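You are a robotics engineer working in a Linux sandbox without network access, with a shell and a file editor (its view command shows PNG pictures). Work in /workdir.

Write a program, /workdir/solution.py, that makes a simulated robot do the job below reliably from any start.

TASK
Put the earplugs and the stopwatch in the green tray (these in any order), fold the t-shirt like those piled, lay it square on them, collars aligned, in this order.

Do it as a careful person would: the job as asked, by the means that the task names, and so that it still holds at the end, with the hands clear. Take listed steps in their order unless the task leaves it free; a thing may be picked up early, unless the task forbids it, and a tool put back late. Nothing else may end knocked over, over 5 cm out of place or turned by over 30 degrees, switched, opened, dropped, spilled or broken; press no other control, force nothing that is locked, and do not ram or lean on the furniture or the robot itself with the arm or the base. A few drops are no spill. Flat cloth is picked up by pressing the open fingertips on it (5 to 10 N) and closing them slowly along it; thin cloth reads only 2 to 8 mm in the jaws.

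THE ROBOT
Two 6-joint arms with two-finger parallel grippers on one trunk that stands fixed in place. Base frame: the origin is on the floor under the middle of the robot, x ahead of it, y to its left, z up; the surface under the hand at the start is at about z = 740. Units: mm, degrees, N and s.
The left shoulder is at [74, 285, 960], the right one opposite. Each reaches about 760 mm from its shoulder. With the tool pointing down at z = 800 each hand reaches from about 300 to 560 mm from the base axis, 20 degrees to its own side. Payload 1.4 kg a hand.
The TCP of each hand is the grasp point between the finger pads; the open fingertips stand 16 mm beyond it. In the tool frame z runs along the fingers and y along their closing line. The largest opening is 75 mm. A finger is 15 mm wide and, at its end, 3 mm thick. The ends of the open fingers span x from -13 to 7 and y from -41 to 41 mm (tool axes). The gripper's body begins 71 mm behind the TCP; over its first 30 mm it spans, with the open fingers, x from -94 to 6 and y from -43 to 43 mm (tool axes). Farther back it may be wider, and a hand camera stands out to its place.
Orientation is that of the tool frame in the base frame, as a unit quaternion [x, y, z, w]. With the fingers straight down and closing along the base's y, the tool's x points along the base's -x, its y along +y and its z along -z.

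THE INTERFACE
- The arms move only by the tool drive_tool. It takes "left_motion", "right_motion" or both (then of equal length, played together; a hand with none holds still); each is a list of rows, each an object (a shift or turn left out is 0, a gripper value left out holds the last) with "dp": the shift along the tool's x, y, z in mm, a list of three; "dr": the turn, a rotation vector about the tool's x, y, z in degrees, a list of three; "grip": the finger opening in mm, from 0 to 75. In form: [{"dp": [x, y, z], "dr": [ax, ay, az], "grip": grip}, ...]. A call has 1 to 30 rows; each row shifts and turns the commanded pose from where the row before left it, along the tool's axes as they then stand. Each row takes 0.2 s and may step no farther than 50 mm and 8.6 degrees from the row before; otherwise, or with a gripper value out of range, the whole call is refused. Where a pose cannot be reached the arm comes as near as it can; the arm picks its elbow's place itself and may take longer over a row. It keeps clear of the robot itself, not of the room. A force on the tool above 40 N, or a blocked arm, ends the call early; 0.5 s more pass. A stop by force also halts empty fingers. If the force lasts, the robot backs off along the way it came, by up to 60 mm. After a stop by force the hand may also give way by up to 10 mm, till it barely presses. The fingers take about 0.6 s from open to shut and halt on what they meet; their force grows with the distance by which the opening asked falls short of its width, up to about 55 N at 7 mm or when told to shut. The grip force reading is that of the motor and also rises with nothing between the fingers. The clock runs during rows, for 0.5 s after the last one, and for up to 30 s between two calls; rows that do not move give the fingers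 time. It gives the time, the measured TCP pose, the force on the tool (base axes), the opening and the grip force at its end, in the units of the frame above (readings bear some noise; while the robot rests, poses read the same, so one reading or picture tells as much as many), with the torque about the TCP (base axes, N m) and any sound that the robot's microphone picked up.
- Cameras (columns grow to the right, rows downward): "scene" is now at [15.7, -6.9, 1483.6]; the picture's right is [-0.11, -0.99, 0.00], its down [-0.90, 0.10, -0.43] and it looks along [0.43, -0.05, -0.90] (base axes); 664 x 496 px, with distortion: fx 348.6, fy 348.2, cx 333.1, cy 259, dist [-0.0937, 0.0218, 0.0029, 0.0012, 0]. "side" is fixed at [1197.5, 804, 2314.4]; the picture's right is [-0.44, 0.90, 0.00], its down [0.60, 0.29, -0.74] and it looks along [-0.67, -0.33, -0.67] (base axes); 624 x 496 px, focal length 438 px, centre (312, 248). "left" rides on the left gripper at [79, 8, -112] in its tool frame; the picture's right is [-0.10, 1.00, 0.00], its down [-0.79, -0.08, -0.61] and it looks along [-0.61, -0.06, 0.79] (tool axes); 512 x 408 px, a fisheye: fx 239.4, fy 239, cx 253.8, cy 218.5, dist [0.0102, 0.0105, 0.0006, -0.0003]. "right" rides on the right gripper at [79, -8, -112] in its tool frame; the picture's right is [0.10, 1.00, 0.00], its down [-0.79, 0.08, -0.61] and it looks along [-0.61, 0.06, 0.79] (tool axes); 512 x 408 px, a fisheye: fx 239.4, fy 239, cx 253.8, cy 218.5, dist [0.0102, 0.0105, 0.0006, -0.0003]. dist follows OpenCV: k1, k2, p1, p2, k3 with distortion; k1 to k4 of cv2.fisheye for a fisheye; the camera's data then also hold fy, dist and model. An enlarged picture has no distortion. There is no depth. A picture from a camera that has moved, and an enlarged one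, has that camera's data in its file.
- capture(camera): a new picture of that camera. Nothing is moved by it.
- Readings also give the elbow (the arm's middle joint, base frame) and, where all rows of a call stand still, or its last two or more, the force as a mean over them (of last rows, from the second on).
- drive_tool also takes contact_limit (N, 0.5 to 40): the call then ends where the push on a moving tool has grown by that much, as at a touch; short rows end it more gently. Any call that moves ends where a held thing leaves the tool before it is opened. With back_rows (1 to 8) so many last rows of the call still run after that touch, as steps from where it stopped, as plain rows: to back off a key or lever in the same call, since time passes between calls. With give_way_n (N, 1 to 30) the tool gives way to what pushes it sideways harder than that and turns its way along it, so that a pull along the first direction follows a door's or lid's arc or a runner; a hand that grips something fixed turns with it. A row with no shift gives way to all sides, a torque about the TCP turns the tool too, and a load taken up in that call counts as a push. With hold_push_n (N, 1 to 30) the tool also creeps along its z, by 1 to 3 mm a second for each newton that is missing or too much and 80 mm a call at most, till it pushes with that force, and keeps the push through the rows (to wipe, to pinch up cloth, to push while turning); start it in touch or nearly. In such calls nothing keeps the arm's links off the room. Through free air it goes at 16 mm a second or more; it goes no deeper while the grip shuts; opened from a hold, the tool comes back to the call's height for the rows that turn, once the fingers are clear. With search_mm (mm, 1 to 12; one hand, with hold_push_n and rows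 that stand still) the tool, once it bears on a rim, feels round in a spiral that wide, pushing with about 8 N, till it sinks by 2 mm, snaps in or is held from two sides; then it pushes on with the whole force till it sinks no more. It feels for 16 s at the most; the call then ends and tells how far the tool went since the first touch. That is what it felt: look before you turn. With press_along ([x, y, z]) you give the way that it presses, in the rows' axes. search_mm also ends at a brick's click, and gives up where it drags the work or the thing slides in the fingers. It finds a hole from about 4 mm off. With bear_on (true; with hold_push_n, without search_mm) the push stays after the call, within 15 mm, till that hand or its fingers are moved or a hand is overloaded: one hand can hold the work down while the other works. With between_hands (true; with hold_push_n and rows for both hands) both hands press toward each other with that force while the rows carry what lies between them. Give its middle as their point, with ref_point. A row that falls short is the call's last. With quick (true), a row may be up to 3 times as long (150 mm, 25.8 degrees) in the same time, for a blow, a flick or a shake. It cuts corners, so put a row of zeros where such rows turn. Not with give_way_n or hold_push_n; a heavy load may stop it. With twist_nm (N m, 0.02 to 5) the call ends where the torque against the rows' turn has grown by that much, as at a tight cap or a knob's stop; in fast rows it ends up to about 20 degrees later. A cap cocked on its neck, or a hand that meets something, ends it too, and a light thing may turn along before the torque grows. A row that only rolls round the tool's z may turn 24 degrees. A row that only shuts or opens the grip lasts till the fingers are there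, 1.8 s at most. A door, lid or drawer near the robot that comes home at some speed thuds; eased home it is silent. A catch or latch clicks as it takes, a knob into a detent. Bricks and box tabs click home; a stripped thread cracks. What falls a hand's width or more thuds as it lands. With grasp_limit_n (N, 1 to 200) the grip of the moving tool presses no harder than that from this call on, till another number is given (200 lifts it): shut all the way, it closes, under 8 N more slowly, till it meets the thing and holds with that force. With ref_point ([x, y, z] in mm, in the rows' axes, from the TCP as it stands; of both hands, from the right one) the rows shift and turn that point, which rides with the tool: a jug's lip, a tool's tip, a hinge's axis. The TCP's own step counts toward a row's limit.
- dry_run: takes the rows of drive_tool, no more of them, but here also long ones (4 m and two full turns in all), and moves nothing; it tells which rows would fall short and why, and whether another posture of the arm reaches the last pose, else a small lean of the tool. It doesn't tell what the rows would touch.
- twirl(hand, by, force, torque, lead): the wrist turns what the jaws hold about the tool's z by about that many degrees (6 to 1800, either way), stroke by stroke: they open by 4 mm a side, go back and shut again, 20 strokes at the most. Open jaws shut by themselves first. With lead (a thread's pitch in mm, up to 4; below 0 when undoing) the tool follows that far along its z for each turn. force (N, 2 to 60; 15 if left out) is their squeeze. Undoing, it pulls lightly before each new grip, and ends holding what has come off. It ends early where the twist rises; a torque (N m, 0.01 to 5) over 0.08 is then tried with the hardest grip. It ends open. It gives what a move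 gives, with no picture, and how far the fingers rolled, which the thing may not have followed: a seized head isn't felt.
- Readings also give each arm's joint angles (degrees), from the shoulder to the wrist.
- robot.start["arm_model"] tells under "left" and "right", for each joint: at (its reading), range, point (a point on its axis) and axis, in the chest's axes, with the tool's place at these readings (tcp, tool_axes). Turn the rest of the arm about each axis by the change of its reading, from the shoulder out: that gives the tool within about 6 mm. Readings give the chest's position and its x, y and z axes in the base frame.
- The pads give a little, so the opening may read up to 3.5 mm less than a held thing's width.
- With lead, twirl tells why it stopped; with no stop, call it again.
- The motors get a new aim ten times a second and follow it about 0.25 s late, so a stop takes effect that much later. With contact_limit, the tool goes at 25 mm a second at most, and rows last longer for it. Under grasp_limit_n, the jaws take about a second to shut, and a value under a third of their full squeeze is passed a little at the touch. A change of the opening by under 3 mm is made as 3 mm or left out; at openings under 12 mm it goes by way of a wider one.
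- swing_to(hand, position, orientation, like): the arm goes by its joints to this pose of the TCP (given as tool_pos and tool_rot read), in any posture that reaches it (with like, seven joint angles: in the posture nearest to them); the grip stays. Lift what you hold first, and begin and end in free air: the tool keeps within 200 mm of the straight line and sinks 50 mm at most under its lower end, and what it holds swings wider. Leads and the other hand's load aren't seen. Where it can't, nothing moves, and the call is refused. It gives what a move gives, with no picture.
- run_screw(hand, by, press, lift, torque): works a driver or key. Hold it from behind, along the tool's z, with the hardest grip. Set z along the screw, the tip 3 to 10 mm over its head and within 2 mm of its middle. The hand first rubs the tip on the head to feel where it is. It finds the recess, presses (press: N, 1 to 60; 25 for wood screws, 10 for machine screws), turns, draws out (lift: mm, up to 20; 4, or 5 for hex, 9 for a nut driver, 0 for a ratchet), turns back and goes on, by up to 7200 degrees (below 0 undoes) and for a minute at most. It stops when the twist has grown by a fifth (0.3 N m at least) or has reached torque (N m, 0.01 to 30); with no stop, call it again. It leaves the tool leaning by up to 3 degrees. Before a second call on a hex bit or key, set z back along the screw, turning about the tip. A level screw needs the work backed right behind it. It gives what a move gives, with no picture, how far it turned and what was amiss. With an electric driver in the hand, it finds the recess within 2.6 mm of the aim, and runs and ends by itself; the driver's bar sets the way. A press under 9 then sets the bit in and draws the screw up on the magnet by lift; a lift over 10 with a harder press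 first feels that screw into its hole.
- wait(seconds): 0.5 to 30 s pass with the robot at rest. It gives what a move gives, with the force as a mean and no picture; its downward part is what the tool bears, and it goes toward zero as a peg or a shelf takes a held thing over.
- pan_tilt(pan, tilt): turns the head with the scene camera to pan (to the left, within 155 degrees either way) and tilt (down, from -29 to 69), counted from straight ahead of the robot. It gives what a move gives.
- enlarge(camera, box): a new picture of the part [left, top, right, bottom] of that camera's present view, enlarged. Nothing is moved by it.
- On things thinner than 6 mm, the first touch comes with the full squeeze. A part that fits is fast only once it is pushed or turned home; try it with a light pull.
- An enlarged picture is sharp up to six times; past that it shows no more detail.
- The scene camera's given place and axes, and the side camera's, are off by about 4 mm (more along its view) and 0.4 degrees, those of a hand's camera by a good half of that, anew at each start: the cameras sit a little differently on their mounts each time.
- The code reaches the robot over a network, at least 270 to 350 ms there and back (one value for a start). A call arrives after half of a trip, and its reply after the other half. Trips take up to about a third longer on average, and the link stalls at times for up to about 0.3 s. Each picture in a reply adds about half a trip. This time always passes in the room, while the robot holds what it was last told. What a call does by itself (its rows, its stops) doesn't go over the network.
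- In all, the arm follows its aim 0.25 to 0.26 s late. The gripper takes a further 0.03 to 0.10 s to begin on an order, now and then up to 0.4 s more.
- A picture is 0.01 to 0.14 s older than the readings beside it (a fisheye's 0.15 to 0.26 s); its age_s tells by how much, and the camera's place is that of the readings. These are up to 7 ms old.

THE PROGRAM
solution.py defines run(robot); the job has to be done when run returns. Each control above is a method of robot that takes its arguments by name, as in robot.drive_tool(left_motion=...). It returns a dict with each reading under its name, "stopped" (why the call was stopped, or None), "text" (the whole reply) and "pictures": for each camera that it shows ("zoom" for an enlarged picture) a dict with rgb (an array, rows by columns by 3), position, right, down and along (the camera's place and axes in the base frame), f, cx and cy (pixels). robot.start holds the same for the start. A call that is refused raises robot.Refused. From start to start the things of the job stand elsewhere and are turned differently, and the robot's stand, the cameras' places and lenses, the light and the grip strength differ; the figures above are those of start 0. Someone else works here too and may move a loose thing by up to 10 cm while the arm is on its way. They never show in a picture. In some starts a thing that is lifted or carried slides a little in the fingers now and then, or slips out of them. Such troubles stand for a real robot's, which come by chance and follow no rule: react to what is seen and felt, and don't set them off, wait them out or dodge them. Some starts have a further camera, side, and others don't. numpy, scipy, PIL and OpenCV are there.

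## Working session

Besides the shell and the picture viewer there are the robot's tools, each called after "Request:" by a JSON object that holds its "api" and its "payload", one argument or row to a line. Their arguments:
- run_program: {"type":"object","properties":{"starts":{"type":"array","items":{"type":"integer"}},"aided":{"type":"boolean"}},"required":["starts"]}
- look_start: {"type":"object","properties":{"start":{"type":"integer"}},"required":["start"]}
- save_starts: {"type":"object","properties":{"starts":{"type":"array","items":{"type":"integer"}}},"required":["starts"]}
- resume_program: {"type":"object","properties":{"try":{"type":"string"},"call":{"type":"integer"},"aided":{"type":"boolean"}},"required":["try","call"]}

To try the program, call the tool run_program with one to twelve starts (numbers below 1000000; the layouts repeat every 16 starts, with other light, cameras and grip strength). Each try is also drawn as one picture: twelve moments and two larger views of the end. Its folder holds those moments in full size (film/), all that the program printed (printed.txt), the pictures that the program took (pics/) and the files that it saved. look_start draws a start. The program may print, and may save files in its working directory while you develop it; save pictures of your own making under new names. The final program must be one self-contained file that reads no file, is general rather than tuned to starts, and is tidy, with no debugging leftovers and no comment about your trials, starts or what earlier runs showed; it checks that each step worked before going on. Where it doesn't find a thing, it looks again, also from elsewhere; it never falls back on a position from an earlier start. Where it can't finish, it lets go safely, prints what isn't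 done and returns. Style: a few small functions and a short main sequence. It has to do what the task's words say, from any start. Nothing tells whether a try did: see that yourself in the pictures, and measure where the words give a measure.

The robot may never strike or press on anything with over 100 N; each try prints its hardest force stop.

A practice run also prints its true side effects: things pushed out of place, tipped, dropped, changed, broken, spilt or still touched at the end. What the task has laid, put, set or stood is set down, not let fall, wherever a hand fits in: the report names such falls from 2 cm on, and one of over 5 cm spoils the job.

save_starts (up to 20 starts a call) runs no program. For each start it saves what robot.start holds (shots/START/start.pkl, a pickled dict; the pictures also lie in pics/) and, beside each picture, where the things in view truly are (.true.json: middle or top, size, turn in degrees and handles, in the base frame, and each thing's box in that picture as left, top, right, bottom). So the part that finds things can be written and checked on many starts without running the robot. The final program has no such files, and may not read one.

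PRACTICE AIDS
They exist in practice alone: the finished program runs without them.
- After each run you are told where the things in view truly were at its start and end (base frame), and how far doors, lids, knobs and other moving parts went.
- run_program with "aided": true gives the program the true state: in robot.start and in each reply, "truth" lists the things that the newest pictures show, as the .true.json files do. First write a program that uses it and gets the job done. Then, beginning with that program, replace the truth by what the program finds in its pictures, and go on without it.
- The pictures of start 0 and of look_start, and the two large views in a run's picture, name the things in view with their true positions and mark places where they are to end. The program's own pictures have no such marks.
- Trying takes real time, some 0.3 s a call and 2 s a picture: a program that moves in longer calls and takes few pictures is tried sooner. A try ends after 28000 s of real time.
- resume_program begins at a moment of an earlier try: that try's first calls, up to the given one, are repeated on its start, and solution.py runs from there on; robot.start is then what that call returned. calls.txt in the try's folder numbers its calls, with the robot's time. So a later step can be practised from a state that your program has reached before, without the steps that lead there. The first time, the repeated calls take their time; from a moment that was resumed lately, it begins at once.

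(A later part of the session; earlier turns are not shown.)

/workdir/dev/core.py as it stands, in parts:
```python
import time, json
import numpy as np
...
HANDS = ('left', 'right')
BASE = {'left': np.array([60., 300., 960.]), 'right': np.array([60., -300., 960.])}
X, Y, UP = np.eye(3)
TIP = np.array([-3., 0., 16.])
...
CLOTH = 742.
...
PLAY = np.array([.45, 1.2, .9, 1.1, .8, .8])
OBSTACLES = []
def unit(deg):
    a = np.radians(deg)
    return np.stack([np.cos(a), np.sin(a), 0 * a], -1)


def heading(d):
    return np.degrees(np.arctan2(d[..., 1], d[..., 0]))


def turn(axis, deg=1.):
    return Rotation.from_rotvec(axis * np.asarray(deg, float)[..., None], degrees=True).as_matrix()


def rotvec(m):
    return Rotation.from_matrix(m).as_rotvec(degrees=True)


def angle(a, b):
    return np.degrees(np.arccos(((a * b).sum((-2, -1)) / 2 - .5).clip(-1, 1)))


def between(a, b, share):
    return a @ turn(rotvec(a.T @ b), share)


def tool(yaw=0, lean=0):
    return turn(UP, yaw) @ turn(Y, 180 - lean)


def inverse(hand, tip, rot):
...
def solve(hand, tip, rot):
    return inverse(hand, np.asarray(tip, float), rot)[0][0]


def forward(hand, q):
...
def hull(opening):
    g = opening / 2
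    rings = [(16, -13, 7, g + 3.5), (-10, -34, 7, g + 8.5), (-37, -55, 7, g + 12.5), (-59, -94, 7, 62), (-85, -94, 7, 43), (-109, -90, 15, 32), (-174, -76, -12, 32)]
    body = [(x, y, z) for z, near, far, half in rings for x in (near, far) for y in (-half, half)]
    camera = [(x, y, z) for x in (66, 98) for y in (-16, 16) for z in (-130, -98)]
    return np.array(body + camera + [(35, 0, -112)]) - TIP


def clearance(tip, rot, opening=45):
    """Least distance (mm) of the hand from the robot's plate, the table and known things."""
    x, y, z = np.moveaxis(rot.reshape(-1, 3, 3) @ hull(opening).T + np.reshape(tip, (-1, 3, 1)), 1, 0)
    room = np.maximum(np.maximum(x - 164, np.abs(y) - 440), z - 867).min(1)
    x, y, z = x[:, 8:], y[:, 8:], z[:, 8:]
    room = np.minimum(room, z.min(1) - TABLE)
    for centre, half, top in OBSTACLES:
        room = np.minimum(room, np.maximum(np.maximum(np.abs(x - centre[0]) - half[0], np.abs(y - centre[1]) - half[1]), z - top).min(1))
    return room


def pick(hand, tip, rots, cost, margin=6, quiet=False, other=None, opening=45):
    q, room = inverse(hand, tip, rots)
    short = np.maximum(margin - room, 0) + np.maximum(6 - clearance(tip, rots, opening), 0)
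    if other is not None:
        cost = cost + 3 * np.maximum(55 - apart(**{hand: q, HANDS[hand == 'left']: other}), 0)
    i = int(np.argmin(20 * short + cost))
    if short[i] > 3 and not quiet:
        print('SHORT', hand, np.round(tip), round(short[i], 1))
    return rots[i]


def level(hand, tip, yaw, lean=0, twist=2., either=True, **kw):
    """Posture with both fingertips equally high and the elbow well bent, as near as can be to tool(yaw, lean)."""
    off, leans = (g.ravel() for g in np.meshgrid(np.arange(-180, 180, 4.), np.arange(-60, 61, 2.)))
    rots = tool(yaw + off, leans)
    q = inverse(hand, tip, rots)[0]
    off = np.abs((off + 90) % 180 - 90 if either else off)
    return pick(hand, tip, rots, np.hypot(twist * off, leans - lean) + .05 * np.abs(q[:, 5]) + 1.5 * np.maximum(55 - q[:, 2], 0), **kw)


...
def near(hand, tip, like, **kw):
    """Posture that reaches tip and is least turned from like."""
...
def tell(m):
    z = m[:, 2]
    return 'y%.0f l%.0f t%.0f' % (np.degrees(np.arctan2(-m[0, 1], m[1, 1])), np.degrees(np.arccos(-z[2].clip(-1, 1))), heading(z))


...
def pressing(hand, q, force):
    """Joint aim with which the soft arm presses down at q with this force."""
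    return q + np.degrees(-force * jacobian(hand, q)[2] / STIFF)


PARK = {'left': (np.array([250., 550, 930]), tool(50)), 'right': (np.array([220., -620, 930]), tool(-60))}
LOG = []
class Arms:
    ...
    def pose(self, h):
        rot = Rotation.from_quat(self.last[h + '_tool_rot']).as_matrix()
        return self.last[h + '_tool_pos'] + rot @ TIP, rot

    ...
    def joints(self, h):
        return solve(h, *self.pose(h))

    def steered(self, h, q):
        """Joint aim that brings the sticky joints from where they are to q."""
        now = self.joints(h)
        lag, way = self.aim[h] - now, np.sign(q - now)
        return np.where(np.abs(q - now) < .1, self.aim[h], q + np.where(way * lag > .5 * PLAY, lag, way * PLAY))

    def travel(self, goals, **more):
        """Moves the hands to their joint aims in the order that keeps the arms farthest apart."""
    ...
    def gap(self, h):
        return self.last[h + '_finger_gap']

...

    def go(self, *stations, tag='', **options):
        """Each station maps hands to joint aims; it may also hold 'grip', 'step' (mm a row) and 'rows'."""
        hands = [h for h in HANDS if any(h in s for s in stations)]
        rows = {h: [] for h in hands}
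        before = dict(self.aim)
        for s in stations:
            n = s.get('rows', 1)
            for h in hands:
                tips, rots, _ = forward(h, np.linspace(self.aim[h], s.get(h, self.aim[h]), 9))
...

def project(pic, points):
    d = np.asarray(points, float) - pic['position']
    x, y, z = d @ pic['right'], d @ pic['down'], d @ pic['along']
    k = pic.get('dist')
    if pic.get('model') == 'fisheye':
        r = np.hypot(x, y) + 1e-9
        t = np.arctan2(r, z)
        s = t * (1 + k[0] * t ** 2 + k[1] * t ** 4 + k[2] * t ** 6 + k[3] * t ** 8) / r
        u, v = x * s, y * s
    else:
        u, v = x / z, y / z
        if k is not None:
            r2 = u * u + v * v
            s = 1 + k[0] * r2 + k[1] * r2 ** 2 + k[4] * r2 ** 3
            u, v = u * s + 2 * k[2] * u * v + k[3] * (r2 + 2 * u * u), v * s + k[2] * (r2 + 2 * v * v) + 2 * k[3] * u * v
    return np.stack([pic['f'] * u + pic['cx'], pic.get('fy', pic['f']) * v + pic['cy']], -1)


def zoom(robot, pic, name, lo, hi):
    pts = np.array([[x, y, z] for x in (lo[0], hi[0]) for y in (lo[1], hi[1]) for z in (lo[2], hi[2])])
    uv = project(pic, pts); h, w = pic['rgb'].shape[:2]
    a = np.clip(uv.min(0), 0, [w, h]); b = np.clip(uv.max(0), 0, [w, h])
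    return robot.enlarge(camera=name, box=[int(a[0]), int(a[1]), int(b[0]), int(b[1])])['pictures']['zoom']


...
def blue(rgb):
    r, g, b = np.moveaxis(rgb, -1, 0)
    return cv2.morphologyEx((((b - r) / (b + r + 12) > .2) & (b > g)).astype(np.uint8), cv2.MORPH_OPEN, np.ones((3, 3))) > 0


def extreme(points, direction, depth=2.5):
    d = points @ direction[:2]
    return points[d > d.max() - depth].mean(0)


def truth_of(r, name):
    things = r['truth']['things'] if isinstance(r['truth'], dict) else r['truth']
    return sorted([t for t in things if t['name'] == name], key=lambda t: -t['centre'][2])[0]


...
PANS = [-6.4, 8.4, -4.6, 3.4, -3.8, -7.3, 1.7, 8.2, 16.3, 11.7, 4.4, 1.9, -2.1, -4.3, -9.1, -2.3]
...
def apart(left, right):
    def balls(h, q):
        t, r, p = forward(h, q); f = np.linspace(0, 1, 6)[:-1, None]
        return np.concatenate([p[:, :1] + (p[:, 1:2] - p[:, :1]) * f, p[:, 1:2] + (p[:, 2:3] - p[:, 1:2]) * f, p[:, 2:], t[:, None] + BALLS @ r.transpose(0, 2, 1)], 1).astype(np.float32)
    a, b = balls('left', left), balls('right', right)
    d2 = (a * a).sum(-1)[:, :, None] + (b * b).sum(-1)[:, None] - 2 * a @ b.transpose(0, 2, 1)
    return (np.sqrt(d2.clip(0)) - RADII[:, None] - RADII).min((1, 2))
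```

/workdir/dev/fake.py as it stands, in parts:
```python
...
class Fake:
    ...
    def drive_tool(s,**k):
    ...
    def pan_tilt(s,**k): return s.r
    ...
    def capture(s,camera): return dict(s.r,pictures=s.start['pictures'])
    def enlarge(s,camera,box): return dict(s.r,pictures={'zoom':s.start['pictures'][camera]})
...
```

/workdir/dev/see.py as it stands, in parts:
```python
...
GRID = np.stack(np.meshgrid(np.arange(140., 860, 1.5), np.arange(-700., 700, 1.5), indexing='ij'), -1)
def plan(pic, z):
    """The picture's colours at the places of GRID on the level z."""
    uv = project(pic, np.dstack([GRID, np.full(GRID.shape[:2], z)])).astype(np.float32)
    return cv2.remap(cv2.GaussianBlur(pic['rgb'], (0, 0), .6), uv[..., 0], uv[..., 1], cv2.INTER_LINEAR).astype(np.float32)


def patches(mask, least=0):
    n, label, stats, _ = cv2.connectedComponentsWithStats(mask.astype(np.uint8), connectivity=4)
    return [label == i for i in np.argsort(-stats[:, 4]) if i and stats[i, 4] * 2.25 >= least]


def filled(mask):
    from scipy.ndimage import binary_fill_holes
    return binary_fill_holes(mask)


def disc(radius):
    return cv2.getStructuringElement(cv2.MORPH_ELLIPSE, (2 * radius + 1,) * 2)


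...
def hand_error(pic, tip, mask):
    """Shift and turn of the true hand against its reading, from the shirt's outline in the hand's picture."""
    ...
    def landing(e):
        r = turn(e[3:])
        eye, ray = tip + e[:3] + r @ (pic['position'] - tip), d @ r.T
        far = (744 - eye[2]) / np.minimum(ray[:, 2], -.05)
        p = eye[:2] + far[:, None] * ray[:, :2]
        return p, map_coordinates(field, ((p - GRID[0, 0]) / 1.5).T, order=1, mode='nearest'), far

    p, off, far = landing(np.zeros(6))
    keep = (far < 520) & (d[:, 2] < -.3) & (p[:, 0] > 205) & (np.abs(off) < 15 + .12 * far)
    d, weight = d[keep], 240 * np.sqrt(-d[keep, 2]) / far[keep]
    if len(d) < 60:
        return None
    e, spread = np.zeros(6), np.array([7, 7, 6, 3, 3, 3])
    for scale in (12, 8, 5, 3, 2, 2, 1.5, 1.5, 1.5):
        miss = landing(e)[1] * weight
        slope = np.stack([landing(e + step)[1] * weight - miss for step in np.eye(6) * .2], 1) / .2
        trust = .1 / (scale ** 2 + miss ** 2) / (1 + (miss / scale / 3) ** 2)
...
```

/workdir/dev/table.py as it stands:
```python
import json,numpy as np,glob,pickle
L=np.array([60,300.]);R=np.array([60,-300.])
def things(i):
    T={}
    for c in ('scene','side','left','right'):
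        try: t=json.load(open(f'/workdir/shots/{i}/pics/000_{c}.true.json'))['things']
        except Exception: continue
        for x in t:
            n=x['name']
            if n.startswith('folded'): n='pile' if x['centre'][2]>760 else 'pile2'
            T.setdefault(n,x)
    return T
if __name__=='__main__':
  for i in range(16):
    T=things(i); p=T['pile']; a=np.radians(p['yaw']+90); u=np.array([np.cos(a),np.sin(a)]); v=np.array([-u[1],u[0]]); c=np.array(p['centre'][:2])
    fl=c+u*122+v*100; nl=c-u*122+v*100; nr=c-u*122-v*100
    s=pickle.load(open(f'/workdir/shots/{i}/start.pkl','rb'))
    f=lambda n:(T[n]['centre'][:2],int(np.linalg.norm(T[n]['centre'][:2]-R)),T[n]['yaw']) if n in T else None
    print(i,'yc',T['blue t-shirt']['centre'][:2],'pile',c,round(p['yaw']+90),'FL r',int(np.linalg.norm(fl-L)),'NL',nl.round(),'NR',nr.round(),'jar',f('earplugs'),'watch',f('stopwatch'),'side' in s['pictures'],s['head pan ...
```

```bash
cd /workdir; cat > /tmp/f2.py <<'E'
exec(open('/workdir/dev/core.py').read())
def plate(tip,rots,op=45,deep=28):
    x,y,z=np.moveaxis(rots@hull(op).T+np.reshape(tip,(-1,3,1)),1,0)
    return np.maximum(x-164,z-deep-867).min(1)
def scan(h,p,s,heads):
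    res=[]
    for hd in heads:
        best=None
        for flip in (0,180):
            leans=np.arange(-60,61,2.)
            rots=tool(s*hd-90+flip+0*leans,leans)
            q,room=inverse(h,p,rots)
            cl=np.minimum(clearance(p,rots),plate(p,rots))
            ok=(room>4)&(cl>4)
            if ok.any():
                sc=np.where(ok,-np.abs(leans)-1.5*np.maximum(55-q[:,2],0),-999); i=sc.argmax()
                if best is None or sc[i]>best[0]: best=(sc[i],flip,leans[i],q[i,2])
        res.append('%d:%s'%(hd,'-' if best is None else 'f%d l%d e%d'%(best[1]//180,best[2],best[3])))
    return ' | '.join(res)
for x0,yc in ((184.5,-70),(184.5,-20),(184.5,80),(234.5,-20),(234.5,80)):
  for s,h in ((1,'left'),(-1,'right')):
    u=unit(2.); v=np.cross(UP,u); o=np.array([x0,yc-9,742])
    print(x0,yc,h,'far ',scan(h,o+u*485+s*v*92,s,(0,20,30,45,60,75,90)))
    if x0<200:
      print(x0,yc,h,'near',scan(h,o+u*12+s*v*95,s,(90,105,120,135,150,165)))
      print(x0,yc,h,'n30 ',scan(h,o+u*30+s*v*100,s,(60,75,90,105,120,135,150,165)))
E
python3 /tmp/f2.py
```

```text
184.5 -70 left far  0:- | 20:- | 30:- | 45:f0 l46 e30 | 60:f0 l46 e37 | 75:f0 l46 e36 | 90:f0 l46 e27
184.5 -70 left near 90:f0 l-34 e77 | 105:f0 l-34 e89 | 120:f0 l-36 e100 | 135:f0 l-36 e113 | 150:- | 165:-
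184.5 -70 left n30  60:f0 l-28 e64 | 75:f0 l-28 e71 | 90:f0 l-26 e81 | 105:f0 l-28 e90 | 120:f0 l-28 e100 | 135:f0 l-26 e112 | 150:f0 l-26 e122 | 165:-
184.5 -70 right far  0:- | 20:- | 30:f1 l46 e23 | 45:f1 l46 e44 | 60:f1 l46 e53 | 75:f1 l46 e56 | 90:f1 l46 e54
184.5 -70 right near 90:f1 l-30 e106 | 105:f1 l-32 e109 | 120:f1 l-32 e116 | 135:f1 l-32 e124 | 150:- | 165:-
184.5 -70 right n30  60:f1 l-24 e103 | 75:f1 l-24 e104 | 90:f1 l-24 e107 | 105:f1 l-24 e112 | 120:f1 l-24 e118 | 135:f1 l-22 e126 | 150:f1 l-14 e136 | 165:-
184.5 -20 left far  0:- | 20:- | 30:- | 45:f0 l46 e40 | 60:f0 l46 e48 | 75:f0 l46 e49 | 90:f0 l46 e44
184.5 -20 left near 90:f0 l-34 e88 | 105:f0 l-34 e97 | 120:f0 l-36 e107 | 135:f0 l-36 e118 | 150:- | 165:-
184.5 -20 left n30  60:f0 l-28 e78 | 75:f0 l-28 e83 | 90:f0 l-26 e92 | 105:f0 l-28 e98 | 120:f0 l-28 e108 | 135:f0 l-26 e118 | 150:f0 l-26 e128 | 165:-
184.5 -20 right far  0:- | 20:- | 30:- | 45:f1 l46 e40 | 60:f1 l46 e48 | 75:f1 l46 e50 | 90:f1 l46 e46
184.5 -20 right near 90:f1 l-30 e99 | 105:f1 l-32 e105 | 120:f1 l-32 e113 | 135:f1 l-32 e122 | 150:- | 165:-
184.5 -20 right n30  60:f1 l-24 e94 | 75:f1 l-24 e97 | 90:f1 l-24 e101 | 105:f1 l-24 e107 | 120:f1 l-24 e114 | 135:f1 l-22 e123 | 150:f1 l-14 e133 | 165:-
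184.5 80 left far  0:- | 20:- | 30:f0 l46 e29 | 45:f0 l46 e49 | 60:f0 l44 e55 | 75:f0 l42 e55 | 90:f0 l42 e54
184.5 80 left near 90:f0 l-34 e103 | 105:f0 l-34 e109 | 120:f0 l-36 e114 | 135:f0 l-36 e123 | 150:- | 165:-
184.5 80 left n30  60:f0 l-28 e99 | 75:f0 l-28 e101 | 90:f0 l-26 e107 | 105:f0 l-28 e110 | 120:f0 l-28 e116 | 135:f0 l-26 e125 | 150:f0 l-26 e133 | 165:-
184.5 80 right far  0:- | 20:- | 30:- | 45:- | 60:f1 l46 e24 | 75:- | 90:-
184.5 80 right near 90:f1 l-30 e81 | 105:f1 l-32 e90 | 120:f1 l-32 e101 | 135:f1 l-32 e113 | 150:- | 165:-
184.5 80 right n30  60:f1 l-24 e69 | 75:f1 l-24 e75 | 90:f1 l-24 e83 | 105:f1 l-24 e92 | 120:f1 l-24 e101 | 135:f1 l-22 e112 | 150:f1 l-14 e119 | 165:-
234.5 -20 left far  0:- | 20:- | 30:- | 45:- | 60:- | 75:- | 90:-
234.5 -20 right far  0:- | 20:- | 30:- | 45:- | 60:- | 75:- | 90:-
234.5 80 left far  0:- | 20:- | 30:- | 45:- | 60:f0 l46 e28 | 75:f0 l46 e35 | 90:f0 l46 e33
234.5 80 right far  0:- | 20:- | 30:- | 45:- | 60:- | 75:- | 90:-
```

```bash
cd /workdir; cp dev/core.py dev/core3.py; python3 - <<'E'
s=open('dev/core.py').read()
# pressed pose in the clearance
s=s.replace('''def clearance(tip, rot, opening=45):''','''def clearance(tip, rot, opening=45, deep=0):''')
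s=s.replace('''np.abs(y) - 440), z - 867).min(1)''','''np.abs(y) - 440), z - deep - 867).min(1)''')
s=s.replace('''other=None, opening=45):
    q, room''','''other=None, opening=45, deep=0):
    q, room''')
s=s.replace("clearance(tip, rots, opening), 0)","clearance(tip, rots, opening, deep), 0)")
s=s.replace("np.maximum(55 - apart(","np.maximum(65 - apart(")
s=s.replace("""1.5 * np.maximum(55 - q[:, 2], 0), **kw)""","""1.5 * np.maximum(55 - q[:, 2], 0), deep=28, **kw)""")
a=s.index("    def go(self"); b=s.index("def project(")
s=s[:a]+'''    def rows(self, station, hands):
        """The rows that lead from the present aims to the station's, which become the aims."""
        n = station.get('rows', 1)
        for h in hands:
            tips, rots, _ = forward(h, np.linspace(self.aim[h], station.get(h, self.aim[h]), 9))
            shift = np.linalg.norm(np.diff(tips, axis=0), axis=1).max() / station.get('step', 44)
            n = max(n, int(np.ceil(8 * max(shift, angle(rots[:-1], rots[1:]).max() / 8.2))))
        rows = {}
        for h in hands:
            tips, rots, _ = forward(h, np.linspace(self.aim[h], station.get(h, self.aim[h]), n + 1))
            steps = zip(np.diff(tips - rots @ TIP, axis=0), rots, rots[1:])
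            rows[h] = [{'dp': (a.T @ dp).tolist(), 'dr': rotvec(a.T @ b).tolist()} for dp, a, b in steps]
            if 'grip' in station and h in station:
                rows[h][0]['grip'] = float(station['grip'])
            self.aim[h] = station.get(h, self.aim[h])
        return [{h: rows[h][i] for h in hands} for i in range(n)]

    def go(self, *stations, tag='', **options):
        """Each station maps hands to joint aims; it may also hold 'grip', 'step' (mm a row) and 'rows'."""
        hands = [h for h in HANDS if any(h in s for s in stations)]
        rows = [(i, row) for i, s in enumerate(stations) for row in self.rows(s, hands)]
        for k in range(0, len(rows), 30):
            part = rows[k:k + 30]
            self.last = self.robot.drive_tool(**{h + '_motion': [row[h] for _, row in part] for h in hands}, **options)
            short = re.search(r'out of reach.*?row (\\d+)', self.last['text'])
            if self.last['stopped'] or short:
                print('STOP', tag, self.last['stopped'], [l[:5] + l[-110:] for l in self.last['text'].split('\\n') if 'out of reach' in l])
                self.aim.update({h: self.joints(h) for h in hands})
                rest = stations[part[min(int(short[1]), len(part)) - 1][0] + 1:] if short else ()
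                if any(h in s for s in rest for h in HANDS):
                    self.go(*rest, tag=tag, **options)
                return False
        for h in hands:
            LOG.append(dict(tag=tag, h=h, t=self.last['time_s'], wall=time.time(), aim=self.aim[h].tolist(), q=self.joints(h).tolist(), F=self.last[h + '_force'], gap=self.gap(h)))
        json.dump(LOG, open('log.json', 'w'))
        return True


'''+s[b:]
s=s.replace("import time, json","import time, json, re")
open('dev/core.py','w').write(s)
E
grep -n "out of reach" -r runs/008_start7/calls.txt | head -3; head -20 runs/008_start7/calls.txt | cut -c1-200
cat > dev/e8.py <<'E'


SIDES = {'left': 1, 'right': -1}


def at_z(p, z=CLOTH):
    return np.array([p[0], p[1], z])


def look(robot, pic):
    blues = patches(blue(plan(zoom(robot, pic, 'scene', (170, -400, 740), (790, 420, 740)), 744)) & ~PILE[0])
    return filled(cv2.morphologyEx(blues[0].astype(np.uint8), cv2.MORPH_CLOSE, disc(4)))


PILE = [None]


def flat_frame(mask):
    pts = GRID[mask]
    v = Y
    for _ in range(3):
        u = np.cross(v, UP)
        left, right = (extreme(pts, .26 * u + s * v) for s in (1, -1))
        v = unit(heading(left - right))
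    u = np.cross(v, UP)
    return at_z((left + right) / 2) - 386 * u, u, v


def edge(mask, u, v, lo=.06, hi=.88):
    """Line fitted to the outline on the side v: a point, its direction and the worst stray."""
    pts = GRID[mask]
    a, b = pts @ u[:2], pts @ v[:2]
    cuts = a.min() + np.linspace(lo, hi, 30) * np.ptp(a)
    side = np.array([b[np.abs(a - c) < 2].max() for c in cuts])
    k = np.polyfit(cuts, side, 1)
    d = u + k[0] * v
    return at_z(u * cuts.mean() + v * side.mean()), d / np.linalg.norm(d), np.abs(side - np.polyval(k, cuts)).max()


def rim(mask, u, v, along):
    """The outline's point on the side v, that far along u."""
    pts = GRID[mask]
    off = np.abs(pts @ u[:2] - along)
    return at_z(u * along + v * (pts[off < off.min() + 6] @ v[:2]).max())


def with_hem(mask, o, u):
    """The outline carried on behind the robot's plate, down to the hem."""
    v = np.cross(UP, u)
    a, b = (GRID - o[:2]) @ u[:2], GRID @ v[:2]
    band = mask & (a > 30) & (a < 40)
    return mask & (a > 30) | (a > 0) & (a <= 30) & (b > b[band].min()) & (b < b[band].max())


def box(mask, u):
    """Middle, direction, length and width of a folded shape that lies roughly along u."""
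    for _ in range(2):
        v = np.cross(UP, u)
        (pl, ul, sl), (pr, ur, sr) = edge(mask, u, v, .1, .85), edge(mask, u, -v, .1, .85)
        u = unit(heading(ul + ur))
    v = np.cross(UP, u)
    along = GRID[mask] @ u[:2]
    print('box', round(heading(u)), 'w', round((pl - pr) @ v), 'l', round(np.ptp(along)), 'taper', round(heading(ul) - heading(ur), 1), 'stray', round(sl), round(sr))
    return at_z(u * (along.max() + along.min()) / 2 + v * ((pl + pr) @ v) / 2), u, np.ptp(along), (pl - pr) @ v


def path(a, tips, ends=None, step=35, opening=10):
    """Stations that lead each hand's fingertips along its points, turning evenly to the end posture."""
    st = [{'step': step} for _ in next(iter(tips.values()))]
    for h, pts in tips.items():
        rot, q, lead = a.pose(h)[1], a.joints(h), 0
        end = near(h, pts[-1], (ends or {}).get(h, rot), other=st[-1].get(HANDS[h == 'left']), opening=opening)
        for i, p in enumerate(pts):
            was, q = q, solve(h, p, near(h, p, between(rot, end, (i + 1) / len(pts)), other=st[i].get(HANDS[h == 'left']), opening=opening))
            lead = np.clip(lead + 2 * (q - was), -PLAY, PLAY)
            st[i][h] = q + lead
    if len(tips) == 2:
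        least = min(apart(s['left'], s['right'])[0] for s in st)
        if least < 50: print('apart', round(least), end=' ')
    return st


def register(robot, a, h, mask):
    r = hand_error(robot.capture(camera=h)['pictures'][h], a.pose(h)[0], mask)
    if r is None or r[2] < .6:
        print('REG', r and round(r[2], 2), end=' ')
    return r[0] if r and r[2] > .4 else np.zeros(6)


def stances(spots, outs, leans={}, **kw):
    rots, other = {}, None
    for h in spots:
        rots[h] = level(h, spots[h], heading(outs[h]) - 90, leans.get(h, 0), other=other, **kw)
        other = solve(h, spots[h], rots[h])
    return rots


def pinch(robot, a, mask, spots, rots, opening, force=7):
    hands = list(spots)
    high, other = {}, None
    for h in hands:
        other = high[h] = solve(h, spots[h] + UP * 90, near(h, spots[h] + UP * 90, rots[h], other=other))
    a.travel(high, grip=opening)
    err = {h: register(robot, a, h, mask) for h in hands}
    touch = {h: spots[h] - err[h][:3] + UP * (1 + 9 * np.hypot(*rots[h][:2, 2])) for h in hands}
    for h in hands:
        fixed = turn(-.7 * err[h][3:]) @ rots[h]
        rots[h] = near(h, touch[h], fixed, opening=opening, deep=28, margin=3)
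    above = lambda h, z: solve(h, touch[h] + UP * z, rots[h])
    a.go({**{h: above(h, 20) for h in hands}, 'step': 30}, tag='hover')
    a.go({**{h: a.steered(h, above(h, 12)) for h in hands}, 'rows': 2}, tag='low')
    low = {h: (a.pose(h)[0] - touch[h]).round() for h in hands}
    land = {h: a.steered(h, above(h, min(-1, low[h][2] - 4))) for h in hands}
    a.go({**land, 'rows': 2}, {**{h: land[h] + pressing(h, above(h, 0), force) - above(h, 0) for h in hands}, 'rows': 2}, tag='press')
    for h in hands:
        print(h[0], tell(rots[h]), 'e', *err[h][:3].round().astype(int), 'at', *(a.pose(h)[0] - touch[h]).round().astype(int), 'F', round(a.last[h + '_force'][2]), end=' | ')
        robot.capture(camera=h)
    a.go(*[{**{h: a.aim[h] + [0, 0, 0, 0, 0, .3 * (-1) ** i] for h in hands}, 'grip': g} for i, g in enumerate([*np.linspace(opening, 13, 6)[1:], 0, 0, 0])], tag='close')
    print('gap', *[a.gap(h) for h in hands])
    return {h: err[h][:3] for h in hands}


def release(robot, a, tips, opening=35, away={}):
    hands = list(tips)
    print('end', *[' '.join(map(str, (tell(a.pose(h)[1]), *(a.pose(h)[0] - tips[h][-1]).round().astype(int), a.gap(h), '|'))) for h in hands])
    poses = {h: a.pose(h) for h in hands}
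    a.go({**{h: a.aim[h] + [0, 0, 0, 0, 0, .5] for h in hands}, 'grip': opening, 'rows': 3},
         *path(a, {h: [p + UP * 20 + away.get(h, 0) * .6, p + away.get(h, 0) + UP * 90] for h, (p, r) in poses.items()}, opening=opening), tag='away')
    a.travel({h: solve(h, *PARK[h]) for h in hands})


def arc(start, end, height, n=8):
    t = np.radians(np.linspace(0, 180, n + 1)[1:])[:, None]
    return start + (end - start) * (1 - np.cos(t)) / 2 + UP * height * np.sin(t)


def fold_side(robot, a, mask, o, u, own, line, P):
    s, other = SIDES[own], HANDS[own == 'left']
    w = s * np.cross(UP, u)
    opening, bite = 42, 24
    outs = {own: unit(heading(w) + 28 * s), other: unit(heading(w) - 50 * s)}
    cuff = at_z(extreme(GRID[mask], .26 * u + w)) + s * np.cross(UP, outs[own]) * 24
    spots = {own: cuff - outs[own] * (bite - opening / 2), other: rim(mask, u, w, o @ u + 68) - w * P['in']}
    rots = stances(spots, outs, twist=3)
    err = pinch(robot, a, with_hem(mask, o, u), spots, rots, opening)
    tips = {}
    for h, spot in spots.items():
        held = spot - outs[h] * opening / 2
        d = held @ w - line
        tips[h] = arc(spot, held - w * (2 * d - 5) + u * (4 if h == own else -4) + UP * 16, P['high'] * d - 9 if h == own else 35) - err[h]
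    a.go(*path(a, tips, {own: turn(UP, -45 * s) @ a.pose(own)[1], other: turn(UP, -P['yaw'] * s) @ a.pose(other)[1]}), tag='side')
    release(robot, a, tips)


def fold_hem(robot, a, mask, pic, P):
    c, u, length, width = box(mask, X)
    v = np.cross(UP, u)
    o = c + u * (length / 2 - 510)
    opening = 44
    outs = {h: unit(heading(u) + s * P['hem']) for h, s in SIDES.items()}
    inner = {h: rim(mask, u, s * v, o @ u + 34) - s * v * 25 for h, s in SIDES.items()}
    spots = {h: inner[h] + outs[h] * opening / 2 for h in HANDS}
    err = pinch(robot, a, with_hem(mask, o, u), spots, stances(spots, outs, twist=3), opening)
    mid, half = (inner['left'] + inner['right']) / 2, (inner['left'] - inner['right']) @ v / 2 + 6
    tips = lambda way: {h: np.array([p + s * v * half for p in way]) - err[h] for h, s in SIDES.items()}
    top = mid + u * (240 - mid[0])
    a.go(*path(a, tips([mid + UP * 20] + [mid + (top - mid) * f + UP * P['lift'] * f for f in (.3, .55, .8, 1)]), {h: turn(UP, s * P['hyaw'] / 2) @ a.pose(h)[1] for h, s in SIDES.items()}, 40), tag='lift')
    seen = GRID[look(robot, pic)]
    seen = seen[np.abs((seen - mid[:2]) @ v[:2]) < 75]
    far = (seen @ u[:2]).max()
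    end = mid + u * (far - 13 - 34 - mid @ u)
    print('far', round(far), 'top', *[tell(a.pose(h)[1]) for h in HANDS], end=' ')
    way = [end + u * 219 * x + UP * z for x, z in ((-1.1, 215), (-.9, 190), (-.65, 155), (-.4, 108), (-.18, 60), (0, 22))]
    ends = {h: turn(UP, s * P['hyaw']) @ tool(heading(outs[h]) - 90 + 180 * (abs((heading(a.pose(h)[1][:, 1]) - heading(outs[h]) - s * P['hyaw'] / 2 + 180) % 360 - 180) > 90)) for h, s in SIDES.items()}
    a.go(*path(a, tips(way), ends, 35), tag='hem')
    release(robot, a, tips(way))


def move_packet(robot, a, mask, u, goal, to, flip, P):
    c, u, length, width = box(mask, u)
    v = np.cross(UP, u)
    opening = 50
    outs = {h: unit(heading(u) + s * P['diag']) for h, s in SIDES.items()}
    inner = {h: rim(mask, v, u, c @ v + s * (width / 2 - P['side'])) - u * P['bite'] for h, s in SIDES.items()}
    spots = {h: inner[h] + outs[h] * opening / 2 for h in HANDS}
    err = pinch(robot, a, mask, spots, stances(spots, outs, twist=3), opening)
    mid, half = (inner['left'] + inner['right']) / 2, (inner['left'] - inner['right']) @ v / 2 + P['taut']
    hang = (mid - c) @ u + length / 2
    end = goal + to * (hang - length / 2)
    swing = (heading(to) - heading(u) - 180 * flip + 180) % 360 - 180
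    last = unit(heading(v) + swing)
    def tips(way):
        out = {h: np.array([p + s * w * half for p, w in way]) for h, s in SIDES.items()}
        for i, p in enumerate(out['left']):
            back = to * max(0, np.linalg.norm((p - BASE['left'])[:2]) - 752) / .45
            out['left'][i] -= back; out['right'][i] -= back
        return {h: out[h] - err[h] for h in HANDS}
    up = [(mid - u * hang * x + UP * (hang * z + 20), v) for x, z in ((0, 0), (.12, .3), (.3, .58), (.5, .82), (.6, 1.05))]
    start = end - to * (hang + 4) + UP * (hang + 25)
    start += to * max(0, 188 + half * abs(last[0]) - start[0]) * (not flip)
    over = [(up[-1][0] + (start - up[-1][0]) * f + UP * 25 * (f < 1), unit(heading(v) + swing * f)) for f in (.2, .4, .6, .8, 1)]
    down = [(end - to * hang * x + UP * (hang * z + 20), last) for x, z in ((.93, .88), (.76, .76), (.56, .6), (.36, .41), (.17, .2), (0, 0))]
    a.go(*path(a, tips(up), None, 40), tag='lift')
    robot.enlarge(camera='scene', box=[200, 40, 470, 320])
    ends = {h: turn(UP, swing) @ a.pose(h)[1] for h in HANDS}
    a.go(*path(a, tips(over), ends, 40), {'rows': 1}, tag='carry')
    print('over', *[' '.join(map(str, (tell(a.pose(h)[1]), *(a.pose(h)[0] - tips(over)[h][-1]).round().astype(int), a.gap(h), '|'))) for h in HANDS], end=' ')
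    robot.enlarge(camera='scene', box=[200, 40, 470, 320] if flip else [380, 20, 660, 320])
    a.go(*path(a, tips(down), ends, 30), tag='lay')
    release(robot, a, tips(down), 32, {h: to * 25 for h in HANDS})


def run(robot):
    a = Arms(robot)
    k = PANS.index(robot.start['head pan, tilt'][0])
    pile = truth_of(robot.start, 'folded blue t-shirt')
    pu = unit(pile['yaw'] + 90)
    d = GRID - pile['centre'][:2]
    PILE[0] = (np.abs(d @ pu[:2]) < 150) & (d @ np.cross(UP, pu)[:2] < 112)
    OBSTACLES.append((np.array(pile['centre'][:2]), np.array([130, 120]), 785))
    i = [0, 4, 9, 2, 7, 3, 13, 12, 6, 5, 15, 11].index(k)
    P = {'in': (7, 3, 11)[i % 3], 'high': (.5, .65)[i // 3 % 2], 'yaw': (0, -40)[i // 6],
         'hem': (90, 125, 125, 105)[i % 4], 'hyaw': (0, 0, 50, 50)[i % 4], 'lift': (260, 300)[i // 4 % 2],
         'diag': (0, 40)[(i + i // 4) % 2], 'side': (22, 28)[(i + i // 4) % 2], 'bite': (26, 32)[i // 6], 'taut': 6}
    if k in (5, 11):
        P.update(hem=(170, 140)[k == 5], hyaw=0)
    print(*[f'{k}={v}' for k, v in P.items()])
    for h in HANDS:
        a.swing(h, *PARK[h])
    robot.pan_tilt(pan=0, tilt=62)
    pic = robot.capture(camera='scene')['pictures']['scene']
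    mask = look(robot, pic)
    o, u, v = flat_frame(mask)
    yc = o[1] + 9
    fold_side(robot, a, mask, o, u, 'left', o @ v + 106, P)
    mask = look(robot, pic)
    p, d, stray = edge(mask, u, v)
    print('edge', round((p - o) @ v), round(heading(d) - heading(u), 1), round(stray))
    fold_side(robot, a, mask, o, u, 'right', -(o @ v - 106), P)
    fold_hem(robot, a, look(robot, pic), pic, P)
    move_packet(robot, a, look(robot, pic), u, np.array([410, min(0, yc + 30) + 100, CLOTH]), -Y, True, P)
    move_packet(robot, a, look(robot, pic), -Y, at_z(pile['centre'], 783), pu, False, P)
    c = np.array(pile['centre'])
    zoom(robot, pic, 'scene', c - [170, 170, 30], c + [170, 170, 30])
E
sed -i 's/(p\[:, 0\] > 205)/(p[:, 0] > 150)/' dev/see.py
cat > dev/fake3.py <<'E'
"""fake run with synthetic masks"""
import sys,importlib.util,numpy as np,cv2
sys.path.insert(0,'/workdir/dev')
from fake import Fake
from table import things
sp=importlib.util.spec_from_file_location('sol','/workdir/solution.py');m=importlib.util.module_from_spec(sp);sp.loader.exec_module(m)
def draw(P):
    im=np.zeros(m.GRID.shape[:2],np.uint8)
    cv2.fillPoly(im,[((np.array(P)-m.GRID[0,0])/1.5)[:,::-1].round().astype(np.int32)],1); return im>0
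def poly(i,pts):
    c=np.array(things(i)['blue t-shirt']['own_corners']); o=(c[0]+c[1])[:2]/2; v=(c[1]-c[0])[:2]; v/=np.linalg.norm(v); u=np.array([v[1],-v[0]])
    return draw([o+u*a+v*b for a,b in pts])
half=[(0,182),(300,178),(297,228),(386,275),(465,150),(510,55)]; cut=[(0,105),(487,105),(510,55)]
mir=lambda h:[(a,-b) for a,b in h[::-1]]
for i in map(int,sys.argv[1:]):
    print('==',i); f=Fake(i); m.OBSTACLES.clear(); m.LOG.clear(); n=[0]
    x0=things(i)['blue t-shirt']['centre'][0]-259.5; yc=things(i)['blue t-shirt']['centre'][1]
    def look(*a):
        n[0]+=1
        if n[0]==1: return poly(i,half+[(484,0)]+mir(half))
        if n[0]==2: return poly(i,cut+[(484,0)]+mir(half))
        if n[0]==3: return poly(i,cut+[(484,0)]+mir(cut))
        sh=570-x0-510; pk=[(253+sh,106),(497+sh,106),(510+sh,55)]
        if n[0] in (4,5): return poly(i,pk+mir(pk))
        y=min(0,yc+30)+100
        return draw([(410-b,y-(a-sh-381.5)) for a,b in pk+mir(pk)])
    m.look=look; m.hand_error=lambda *a:(np.zeros(6),0,1)
    m.run(f); print('T',round(f.r['time_s']))
E
cat dev/core.py dev/see.py dev/e8.py > solution.py; cd /tmp; time python3 /workdir/dev/fake3.py 0 9 11 2>&1 | cut -c1-260
```

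```text
1 2.1 s swing_to
2 3.3 s swing_to
3 4.8 s pan_tilt
4 5.1 s capture
5 5.6 s enlarge
6 9.6 s drive_tool
7 9.9 s capture
8 11.6 s drive_tool
9 12.8 s drive_tool
10 14.4 s drive_tool
11 14.8 s capture
12 21.6 s drive_tool
13 25.5 s drive_tool
14 25.9 s capture
15 33.1 s drive_tool
16 33.5 s enlarge
17 40.9 s drive_tool
18 41.3 s capture
19 41.8 s capture
20 43.5 s drive_tool
== 0
in=7 high=0.5 yaw=0 hem=90 hyaw=0 lift=260 diag=0 side=22 bite=26 taut=6
l y30 l14 t30 e 0 0 0 at -21 4 -39 F 0 | r y-48 l4 t132 e 0 0 0 at -1 -14 -30 F -1 | gap 4 4
end y-19 l37 t-27 -1 -8 -5 4 | y-48 l2 t-168 -2 -7 -9 4 |
edge 106 0.1 1
r y-26 l14 t-26 e 0 0 0 at -22 1 -41 F -1 | l y-116 l46 t-116 e 0 0 0 at -7 31 -57 F 0 | gap 4 4
end y21 l20 t23 2 8 -6 4 | y-114 l41 t-120 -1 4 -7 4 |
box 2 w 210 l 511 taper -0.0 stray 1 1
l y2 l26 t-178 e 0 0 0 at 15 -2 -27 F 0 | r y2 l22 t-178 e 0 0 0 at 22 5 -21 F -1 | gap 4 4
far 568 top y2 l18 t-121 y4 l11 t87 end y3 l13 t-23 8 4 -6 4 | y2 l2 t-9 -3 -8 -6 4 |
box 2 w 213 l 259 taper -0.4 stray 1 1
l y-80 l46 t-80 e 0 0 0 at -23 18 -54 F 0 | r y-88 l6 t92 e 0 0 0 at -23 -12 -49 F -1 | gap 4 4
over y11 l40 t7 -6 4 -2 4 | y34 l57 t61 -2 8 -3 4 | end y16 l23 t12 -1 -10 -5 4 | y20 l39 t102 -2 -5 -7 4 |
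box -90 w 213 l 257 taper -0.0 stray 0 0
travel 24 l y-0 l36 t-0 e 0 0 0 at -25 17 -51 F 0 | r y168 l26 t-12 e 0 0 0 at -17 -5 -25 F -1 | gap 4 4
apart 40 apart 2 over y35 l68 t-33 -3 -5 -2 4 | y-101 l67 t-93 1 -1 -7 4 | apart -1 end y59 l57 t-41 2 3 -12 4 | y-102 l35 t72 1 6 -2 4 |
T 153
== 9
in=11 high=0.5 yaw=0 hem=125 hyaw=50 lift=260 diag=0 side=22 bite=26 taut=6
l y30 l10 t30 e 0 0 0 at -18 -1 -38 F 0 | r y124 l46 t124 e 0 0 0 at -4 -28 -54 F -1 | gap 4 4
end y-15 l19 t-25 2 -8 -6 4 | y123 l41 t128 0 -4 -7 4 |
edge 106 0.1 1
r y-26 l20 t-26 e 0 0 0 at -25 -5 -43 F -1 | l y52 l2 t-128 e 0 0 0 at -2 14 -30 F 0 | gap 4 4
end y22 l39 t29 -4 6 -10 4 | y53 l2 t-80 -3 6 -9 4 |
box 2 w 210 l 511 taper -0.0 stray 1 1
l y37 l32 t-143 e 0 0 0 at 13 8 -23 F 0 | r y-25 l28 t155 e 0 0 0 at 12 -5 -25 F -1 | gap 4 4
far 573 top y66 l27 t-101 y-50 l24 t129 end y87 l2 t139 -4 0 -6 4 | y-79 l42 t84 6 -1 -3 4 |
box 2 w 213 l 259 taper -0.4 stray 1 1
l y92 l0 t92 e 0 0 0 at -24 10 -47 F 0 | r y84 l46 t84 e 0 0 0 at -22 -19 -56 F -1 | gap 4 4
over y-148 l28 t64 0 0 -2 4 | y121 l70 t95 -3 7 -2 4 | end y-170 l9 t47 -1 -10 -6 4 | y98 l53 t108 -1 -7 -8 4 |
box -90 w 213 l 257 taper -0.0 stray 0 0
travel 45 l y0 l28 t0 e 0 0 0 at -22 14 -44 F 0 | r y168 l26 t-12 e 0 0 0 at -17 -6 -28 F -1 | gap 4 4
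over y42 l18 t-91 -6 -1 -6 4 | y-40 l22 t-10 -2 -4 0 4 | end y59 l11 t-34 8 1 -6 4 | y-91 l48 t103 1 5 -1 4 |
T 161
== 11
in=11 high=0.65 yaw=-40 hem=170 hyaw=0 lift=260 diag=40 side=28 bite=32 taut=6
l y30 l24 t30 e 0 0 0 at -25 -3 -43 F -1 | r y116 l46 t116 e 0 0 0 at -8 -30 -57 F -1 | gap 4 4
end y-17 l29 t-17 2 -8 -5 4 | y140 l46 t127 -2 -5 -10 4 |
edge 106 0.1 1
r y-26 l34 t-26 e 0 0 0 at -30 -4 -50 F -1 | l y52 l0 t52 e 0 0 0 at -4 13 -33 F -1 | gap 4 4
end y24 l51 t25 -2 8 -5 4 | y17 l18 t-72 -5 5 -9 4 |
box 2 w 210 l 511 taper 0.0 stray 1 1
l y-98 l2 t-100 e 0 0 0 at -1 -4 -10 F -1 | r y-70 l32 t110 e 0 0 0 at -7 -20 -28 F -1 | gap 4 4
far 573 top y-96 l7 t-52 y-71 l28 t107 end y-98 l2 t130 -1 7 -5 4 | y-73 l28 t74 8 -4 -7 4 |
box 2 w 212 l 258 taper 0.0 stray 1 1
l y-48 l18 t-48 e 0 0 0 at -24 7 -42 F -1 | r y52 l34 t52 e 0 0 0 at -29 -18 -53 F -1 | gap 4 4
over y42 l16 t33 2 4 2 4 | y104 l75 t96 -3 7 -3 4 | end y41 l15 t31 4 -7 -4 4 | y104 l52 t111 0 -7 -8 4 |
box -90 w 213 l 257 taper -0.0 stray 0 0
l y-148 l24 t32 e 0 0 0 at -21 5 -49 F -1 | r y156 l24 t-24 e 0 0 0 at -14 -2 -28 F -1 | gap 4 4
over y-53 l37 t-81 1 -8 -3 4 | y-74 l21 t-11 1 0 1 4 | end y-55 l45 t-51 9 1 -4 4 | y-117 l43 t95 1 5 -2 4 |
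T 158
real	0m23.568s
user	0m22.698s
sys	0m0.748s
```

```bash
cd /workdir; cat > /tmp/f3.py <<'E'
exec(open('/workdir/dev/core.py').read())
def cands(h,p,yaw):
    leans=np.arange(-40,47,4.); rots=tool(yaw+0*leans,leans); q,room=inverse(h,p,rots)
    ok=(room>5)&(clearance(p,rots,50,28)>6)&(q[:,2]>45); return leans[ok],q[ok]
for sgn in (1,-1):
  for xc,y in ((400,-40),(400,0),(400,50),(430,0),(370,0)):
    res=[]
    for d in (0,15,30,45):
        u=unit(90.*sgn); v=np.cross(UP,u); c=np.array([xc,y,742.])
        yl=90*sgn+d-90; yr=90*sgn-d-90+(180 if sgn<0 else 0)
        a,qa=cands('left',c+v*(86+d/4),yl); b,qb=cands('right',c-v*(86+d/4),yr)
        if not len(a) or not len(b): res.append('%d:-'%d); continue
        A,B=np.meshgrid(range(len(a)),range(len(b)),indexing='ij'); A,B=A.ravel(),B.ravel()
        ap=apart(qa[A],qb[B]); i=(np.minimum(ap,80)-.2*(abs(a[A])+abs(b[B]))).argmax()
        res.append('%d: l%d r%d ap%d'%(d,a[A[i]],b[B[i]],ap[i]))
    print(sgn,xc,y,' | '.join(res))
E
python3 /tmp/f3.py
```

```text
1 400 -40 0: l16 r36 ap-10 | 15: l16 r12 ap-10 | 30: l20 r16 ap19 | 45: l-4 r24 ap11
1 400 0 0: l16 r36 ap-10 | 15: l16 r36 ap-6 | 30: l20 r28 ap11 | 45:-
1 400 50 0: l16 r36 ap-10 | 15: l16 r36 ap-6 | 30:- | 45:-
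1 430 0 0: l40 r32 ap8 | 15: l40 r36 ap20 | 30: l44 r44 ap7 | 45:-
1 370 0 0: l4 r32 ap-21 | 15: l0 r12 ap-25 | 30: l4 r16 ap-5 | 45:-
-1 400 -40 0:- | 15:- | 30:- | 45:-
-1 400 0 0:- | 15:- | 30: l-12 r20 ap-8 | 45:-
-1 400 50 0:- | 15:- | 30: l-20 r20 ap-23 | 45: l0 r0 ap5
-1 430 0 0:- | 15:- | 30: l-32 r44 ap-14 | 45:-
-1 370 0 0:- | 15:- | 30: l4 r4 ap0 | 45:-
```

```bash
cd /workdir; cat > /tmp/f3.py <<'E'
exec(open('/workdir/dev/core.py').read())
def cands(h,p,yaw):
    leans=np.arange(-40,47,4.); rots=tool(yaw+0*leans,leans); q,room=inverse(h,p,rots)
    ok=(room>4)&(clearance(p,rots,50,28)>6)&(q[:,2]>45); return leans[ok],q[ok]
sgn=1
for xc,y in ((400,-50),(400,0),(400,60),(440,0),(440,60)):
    print('xc,y',xc,y,' rows: left(near) yaw, cols: right(far) yaw',(0,-30,-45,-60,-90,180,150,135,120,90))
    for yl in (0,30,45,60,90,-180,-150,-135,-120,-90):
      res=[]
      for yr in (0,-30,-45,-60,-90,180,150,135,120,90):
        u=unit(90.*sgn); v=np.cross(UP,u); c=np.array([xc,y,742.])
        a,qa=cands('left',c+v*(86+(yl%180)/6),yl); b,qb=cands('right',c-v*(86+(-yr%180)/6),yr)
        if not len(a) or not len(b): res.append('     -     '); continue
        A,B=np.meshgrid(range(len(a)),range(len(b)),indexing='ij'); A,B=A.ravel(),B.ravel()
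        ap=apart(qa[A],qb[B]); i=(np.minimum(ap,80)-.2*(abs(a[A])+abs(b[B]))).argmax()
        res.append('%3d/%3d:%3d'%(a[A[i]],b[B[i]],ap[i]))
      if any(':' in r for r in res): print('%4d'%yl,'|'.join(res))
E
python3 /tmp/f3.py
```

```text
xc,y 400 -50  rows: left(near) yaw, cols: right(far) yaw (0, -30, -45, -60, -90, 180, 150, 135, 120, 90)
   0  16/ 36:-10| 16/ 12:  0| 16/ 16: 28|     -     | 16/-36: 76|     -     | 16/-12:-10| 16/  4: 20|     -     | 16/ 36: 67
  30 -32/ 12: -7| 20/ 12: 20| 20/ 16: 24|     -     | 20/-24: 79|     -     | 20/-12: -8| 20/  4: 13|     -     | 20/ 36: 69
  45 -36/ 12:  2| 24/ 12: 22|  4/ 16: 21|     -     |  0/-32: 80|     -     | 32/-12:  3|  4/  4:  9|     -     | 20/ 44: 71
  60 -36/ 12: 13|-12/ 12: -2|  4/ 16: 18|     -     |  0/-12: 82|     -     |-20/-12:  3|-24/  4: 28|     -     |-12/ 44: 79
-150 -20/ 24: 23|-20/ 28: 48|-16/ 16: 43|     -     | -8/-12: 80|     -     |-20/-12: 24|-16/  4: 36|     -     |-16/ 32: 80
-135 -28/ 24: 33|-24/ 32: 45|-12/ 16: 29|     -     |  0/-24: 82|     -     |-24/-12: 37|-12/  4: 21|     -     |  4/ 44: 77
-120 -20/ 12: 26|-20/ 20: 33|-16/ 20: 21|     -     | 12/-12: 79|     -     |-20/-12: 21| 28/  4: 37|     -     |  8/ 44: 81
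 -90   0/ 12:  6| 12/ 12: 37| 20/ 16: 57|     -     | 12/-12: 86|     -     | 44/-12: 31| 24/  4: 53|     -     | 20/ 20: 85
xc,y 400 0  rows: left(near) yaw, cols: right(far) yaw (0, -30, -45, -60, -90, 180, 150, 135, 120, 90)
   0  16/ 36:-10| 16/ 32:  3|     -     |     -     |     -     |     -     | 16/-12: -8|     -     |     -     | 16/ 36: 67
  30  20/ 32:-13| 20/ 28:  9|     -     |     -     |     -     |     -     | 20/-12: -9|     -     |     -     | 20/ 32: 70
  45  36/ 32: -3| 36/ 28: 10|     -     |     -     |     -     |     -     | 36/-12: -2|     -     |     -     | 24/ 44: 77
  60 -36/ 20: -1| 12/ 28: -4|     -     |     -     |     -     |     -     |-20/-12:  3|     -     |     -     |-12/ 44: 79
-150 -20/ 24: 23|-20/ 28: 45|     -     |     -     |     -     |     -     |-20/-12: 24|     -     |     -     |-16/ 28: 82
-135 -28/ 24: 33|-28/ 28: 38|     -     |     -     |     -     |     -     |-28/-12: 24|     -     |     -     |  0/ 44: 80
-120 -36/ 20: 39|-36/ 32: 36|     -     |     -     |     -     |     -     |-36/-12: 26|     -     |     -     |  4/ 44: 83
 -90 -20/ 20:  1| 16/ 28: 23|     -     |     -     |     -     |     -     | 44/-12: 31|     -     |     -     | 12/ 28: 79
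xc,y 400 60  rows: left(near) yaw, cols: right(far) yaw (0, -30, -45, -60, -90, 180, 150, 135, 120, 90)
   0  16/ 36:-10|     -     |     -     |     -     |     -     |     -     |     -     |     -     |     -     | 16/ 40: 67
  30  20/ 32:-13|     -     |     -     |     -     |     -     |     -     |     -     |     -     |     -     | 20/ 40: 69
  45  44/ 32:  5|     -     |     -     |     -     |     -     |     -     |     -     |     -     |     -     | 28/ 40: 82
  60  20/ 32:-10|     -     |     -     |     -     |     -     |     -     |     -     |     -     |     -     |-12/ 44: 79
-150 -20/ 28: 23|     -     |     -     |     -     |     -     |     -     |     -     |     -     |     -     |-16/ 40: 84
-135 -28/ 28: 29|     -     |     -     |     -     |     -     |     -     |     -     |     -     |     -     | -4/ 40: 80
-120 -36/ 28: 30|     -     |     -     |     -     |     -     |     -     |     -     |     -     |     -     |  0/ 40: 82
 -90 -36/ 28:  0|     -     |     -     |     -     |     -     |     -     |     -     |     -     |     -     |  4/ 40: 81
xc,y 440 0  rows: left(near) yaw, cols: right(far) yaw (0, -30, -45, -60, -90, 180, 150, 135, 120, 90)
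   0  44/ 32: 12|     -     |     -     |     -     |     -     |     -     |     -     |     -     |     -     | 24/ 44: 80
  30  44/ 32:  8|     -     |     -     |     -     |     -     |     -     |     -     |     -     |     -     | 28/ 44: 82
  45  44/ 32:  5|     -     |     -     |     -     |     -     |     -     |     -     |     -     |     -     | 20/ 44: 73
  60 -36/ 28: -9|     -     |     -     |     -     |     -     |     -     |     -     |     -     |     -     |-12/ 44: 79
-150 -36/ 28: 38|     -     |     -     |     -     |     -     |     -     |     -     |     -     |     -     |-16/ 44: 86
-135 -36/ 28: 35|     -     |     -     |     -     |     -     |     -     |     -     |     -     |     -     |  4/ 44: 77
-120 -32/ 28: 27|     -     |     -     |     -     |     -     |     -     |     -     |     -     |     -     |  8/ 44: 82
 -90  44/ 32: -3|     -     |     -     |     -     |     -     |     -     |     -     |     -     |     -     |  8/ 44: 83
xc,y 440 60  rows: left(near) yaw, cols: right(far) yaw (0, -30, -45, -60, -90, 180, 150, 135, 120, 90)
   0  44/ 40:  1|     -     |     -     |     -     |     -     |     -     |     -     |     -     |     -     |     -     
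  30  44/ 40: -1|     -     |     -     |     -     |     -     |     -     |     -     |     -     |     -     |     -     
  45  44/ 40: -6|     -     |     -     |     -     |     -     |     -     |     -     |     -     |     -     |     -     
  60 -36/ 40:-18|     -     |     -     |     -     |     -     |     -     |     -     |     -     |     -     |     -     
-150 -32/ 40: 11|     -     |     -     |     -     |     -     |     -     |     -     |     -     |     -     |     -     
-135 -32/ 40:  9|     -     |     -     |     -     |     -     |     -     |     -     |     -     |     -     |     -     
-120 -36/ 40:  3|     -     |     -     |     -     |     -     |     -     |     -     |     -     |     -     |     -     
 -90   4/ 40:-25|     -     |     -     |     -     |     -     |     -     |     -     |     -     |     -     |     -     
```

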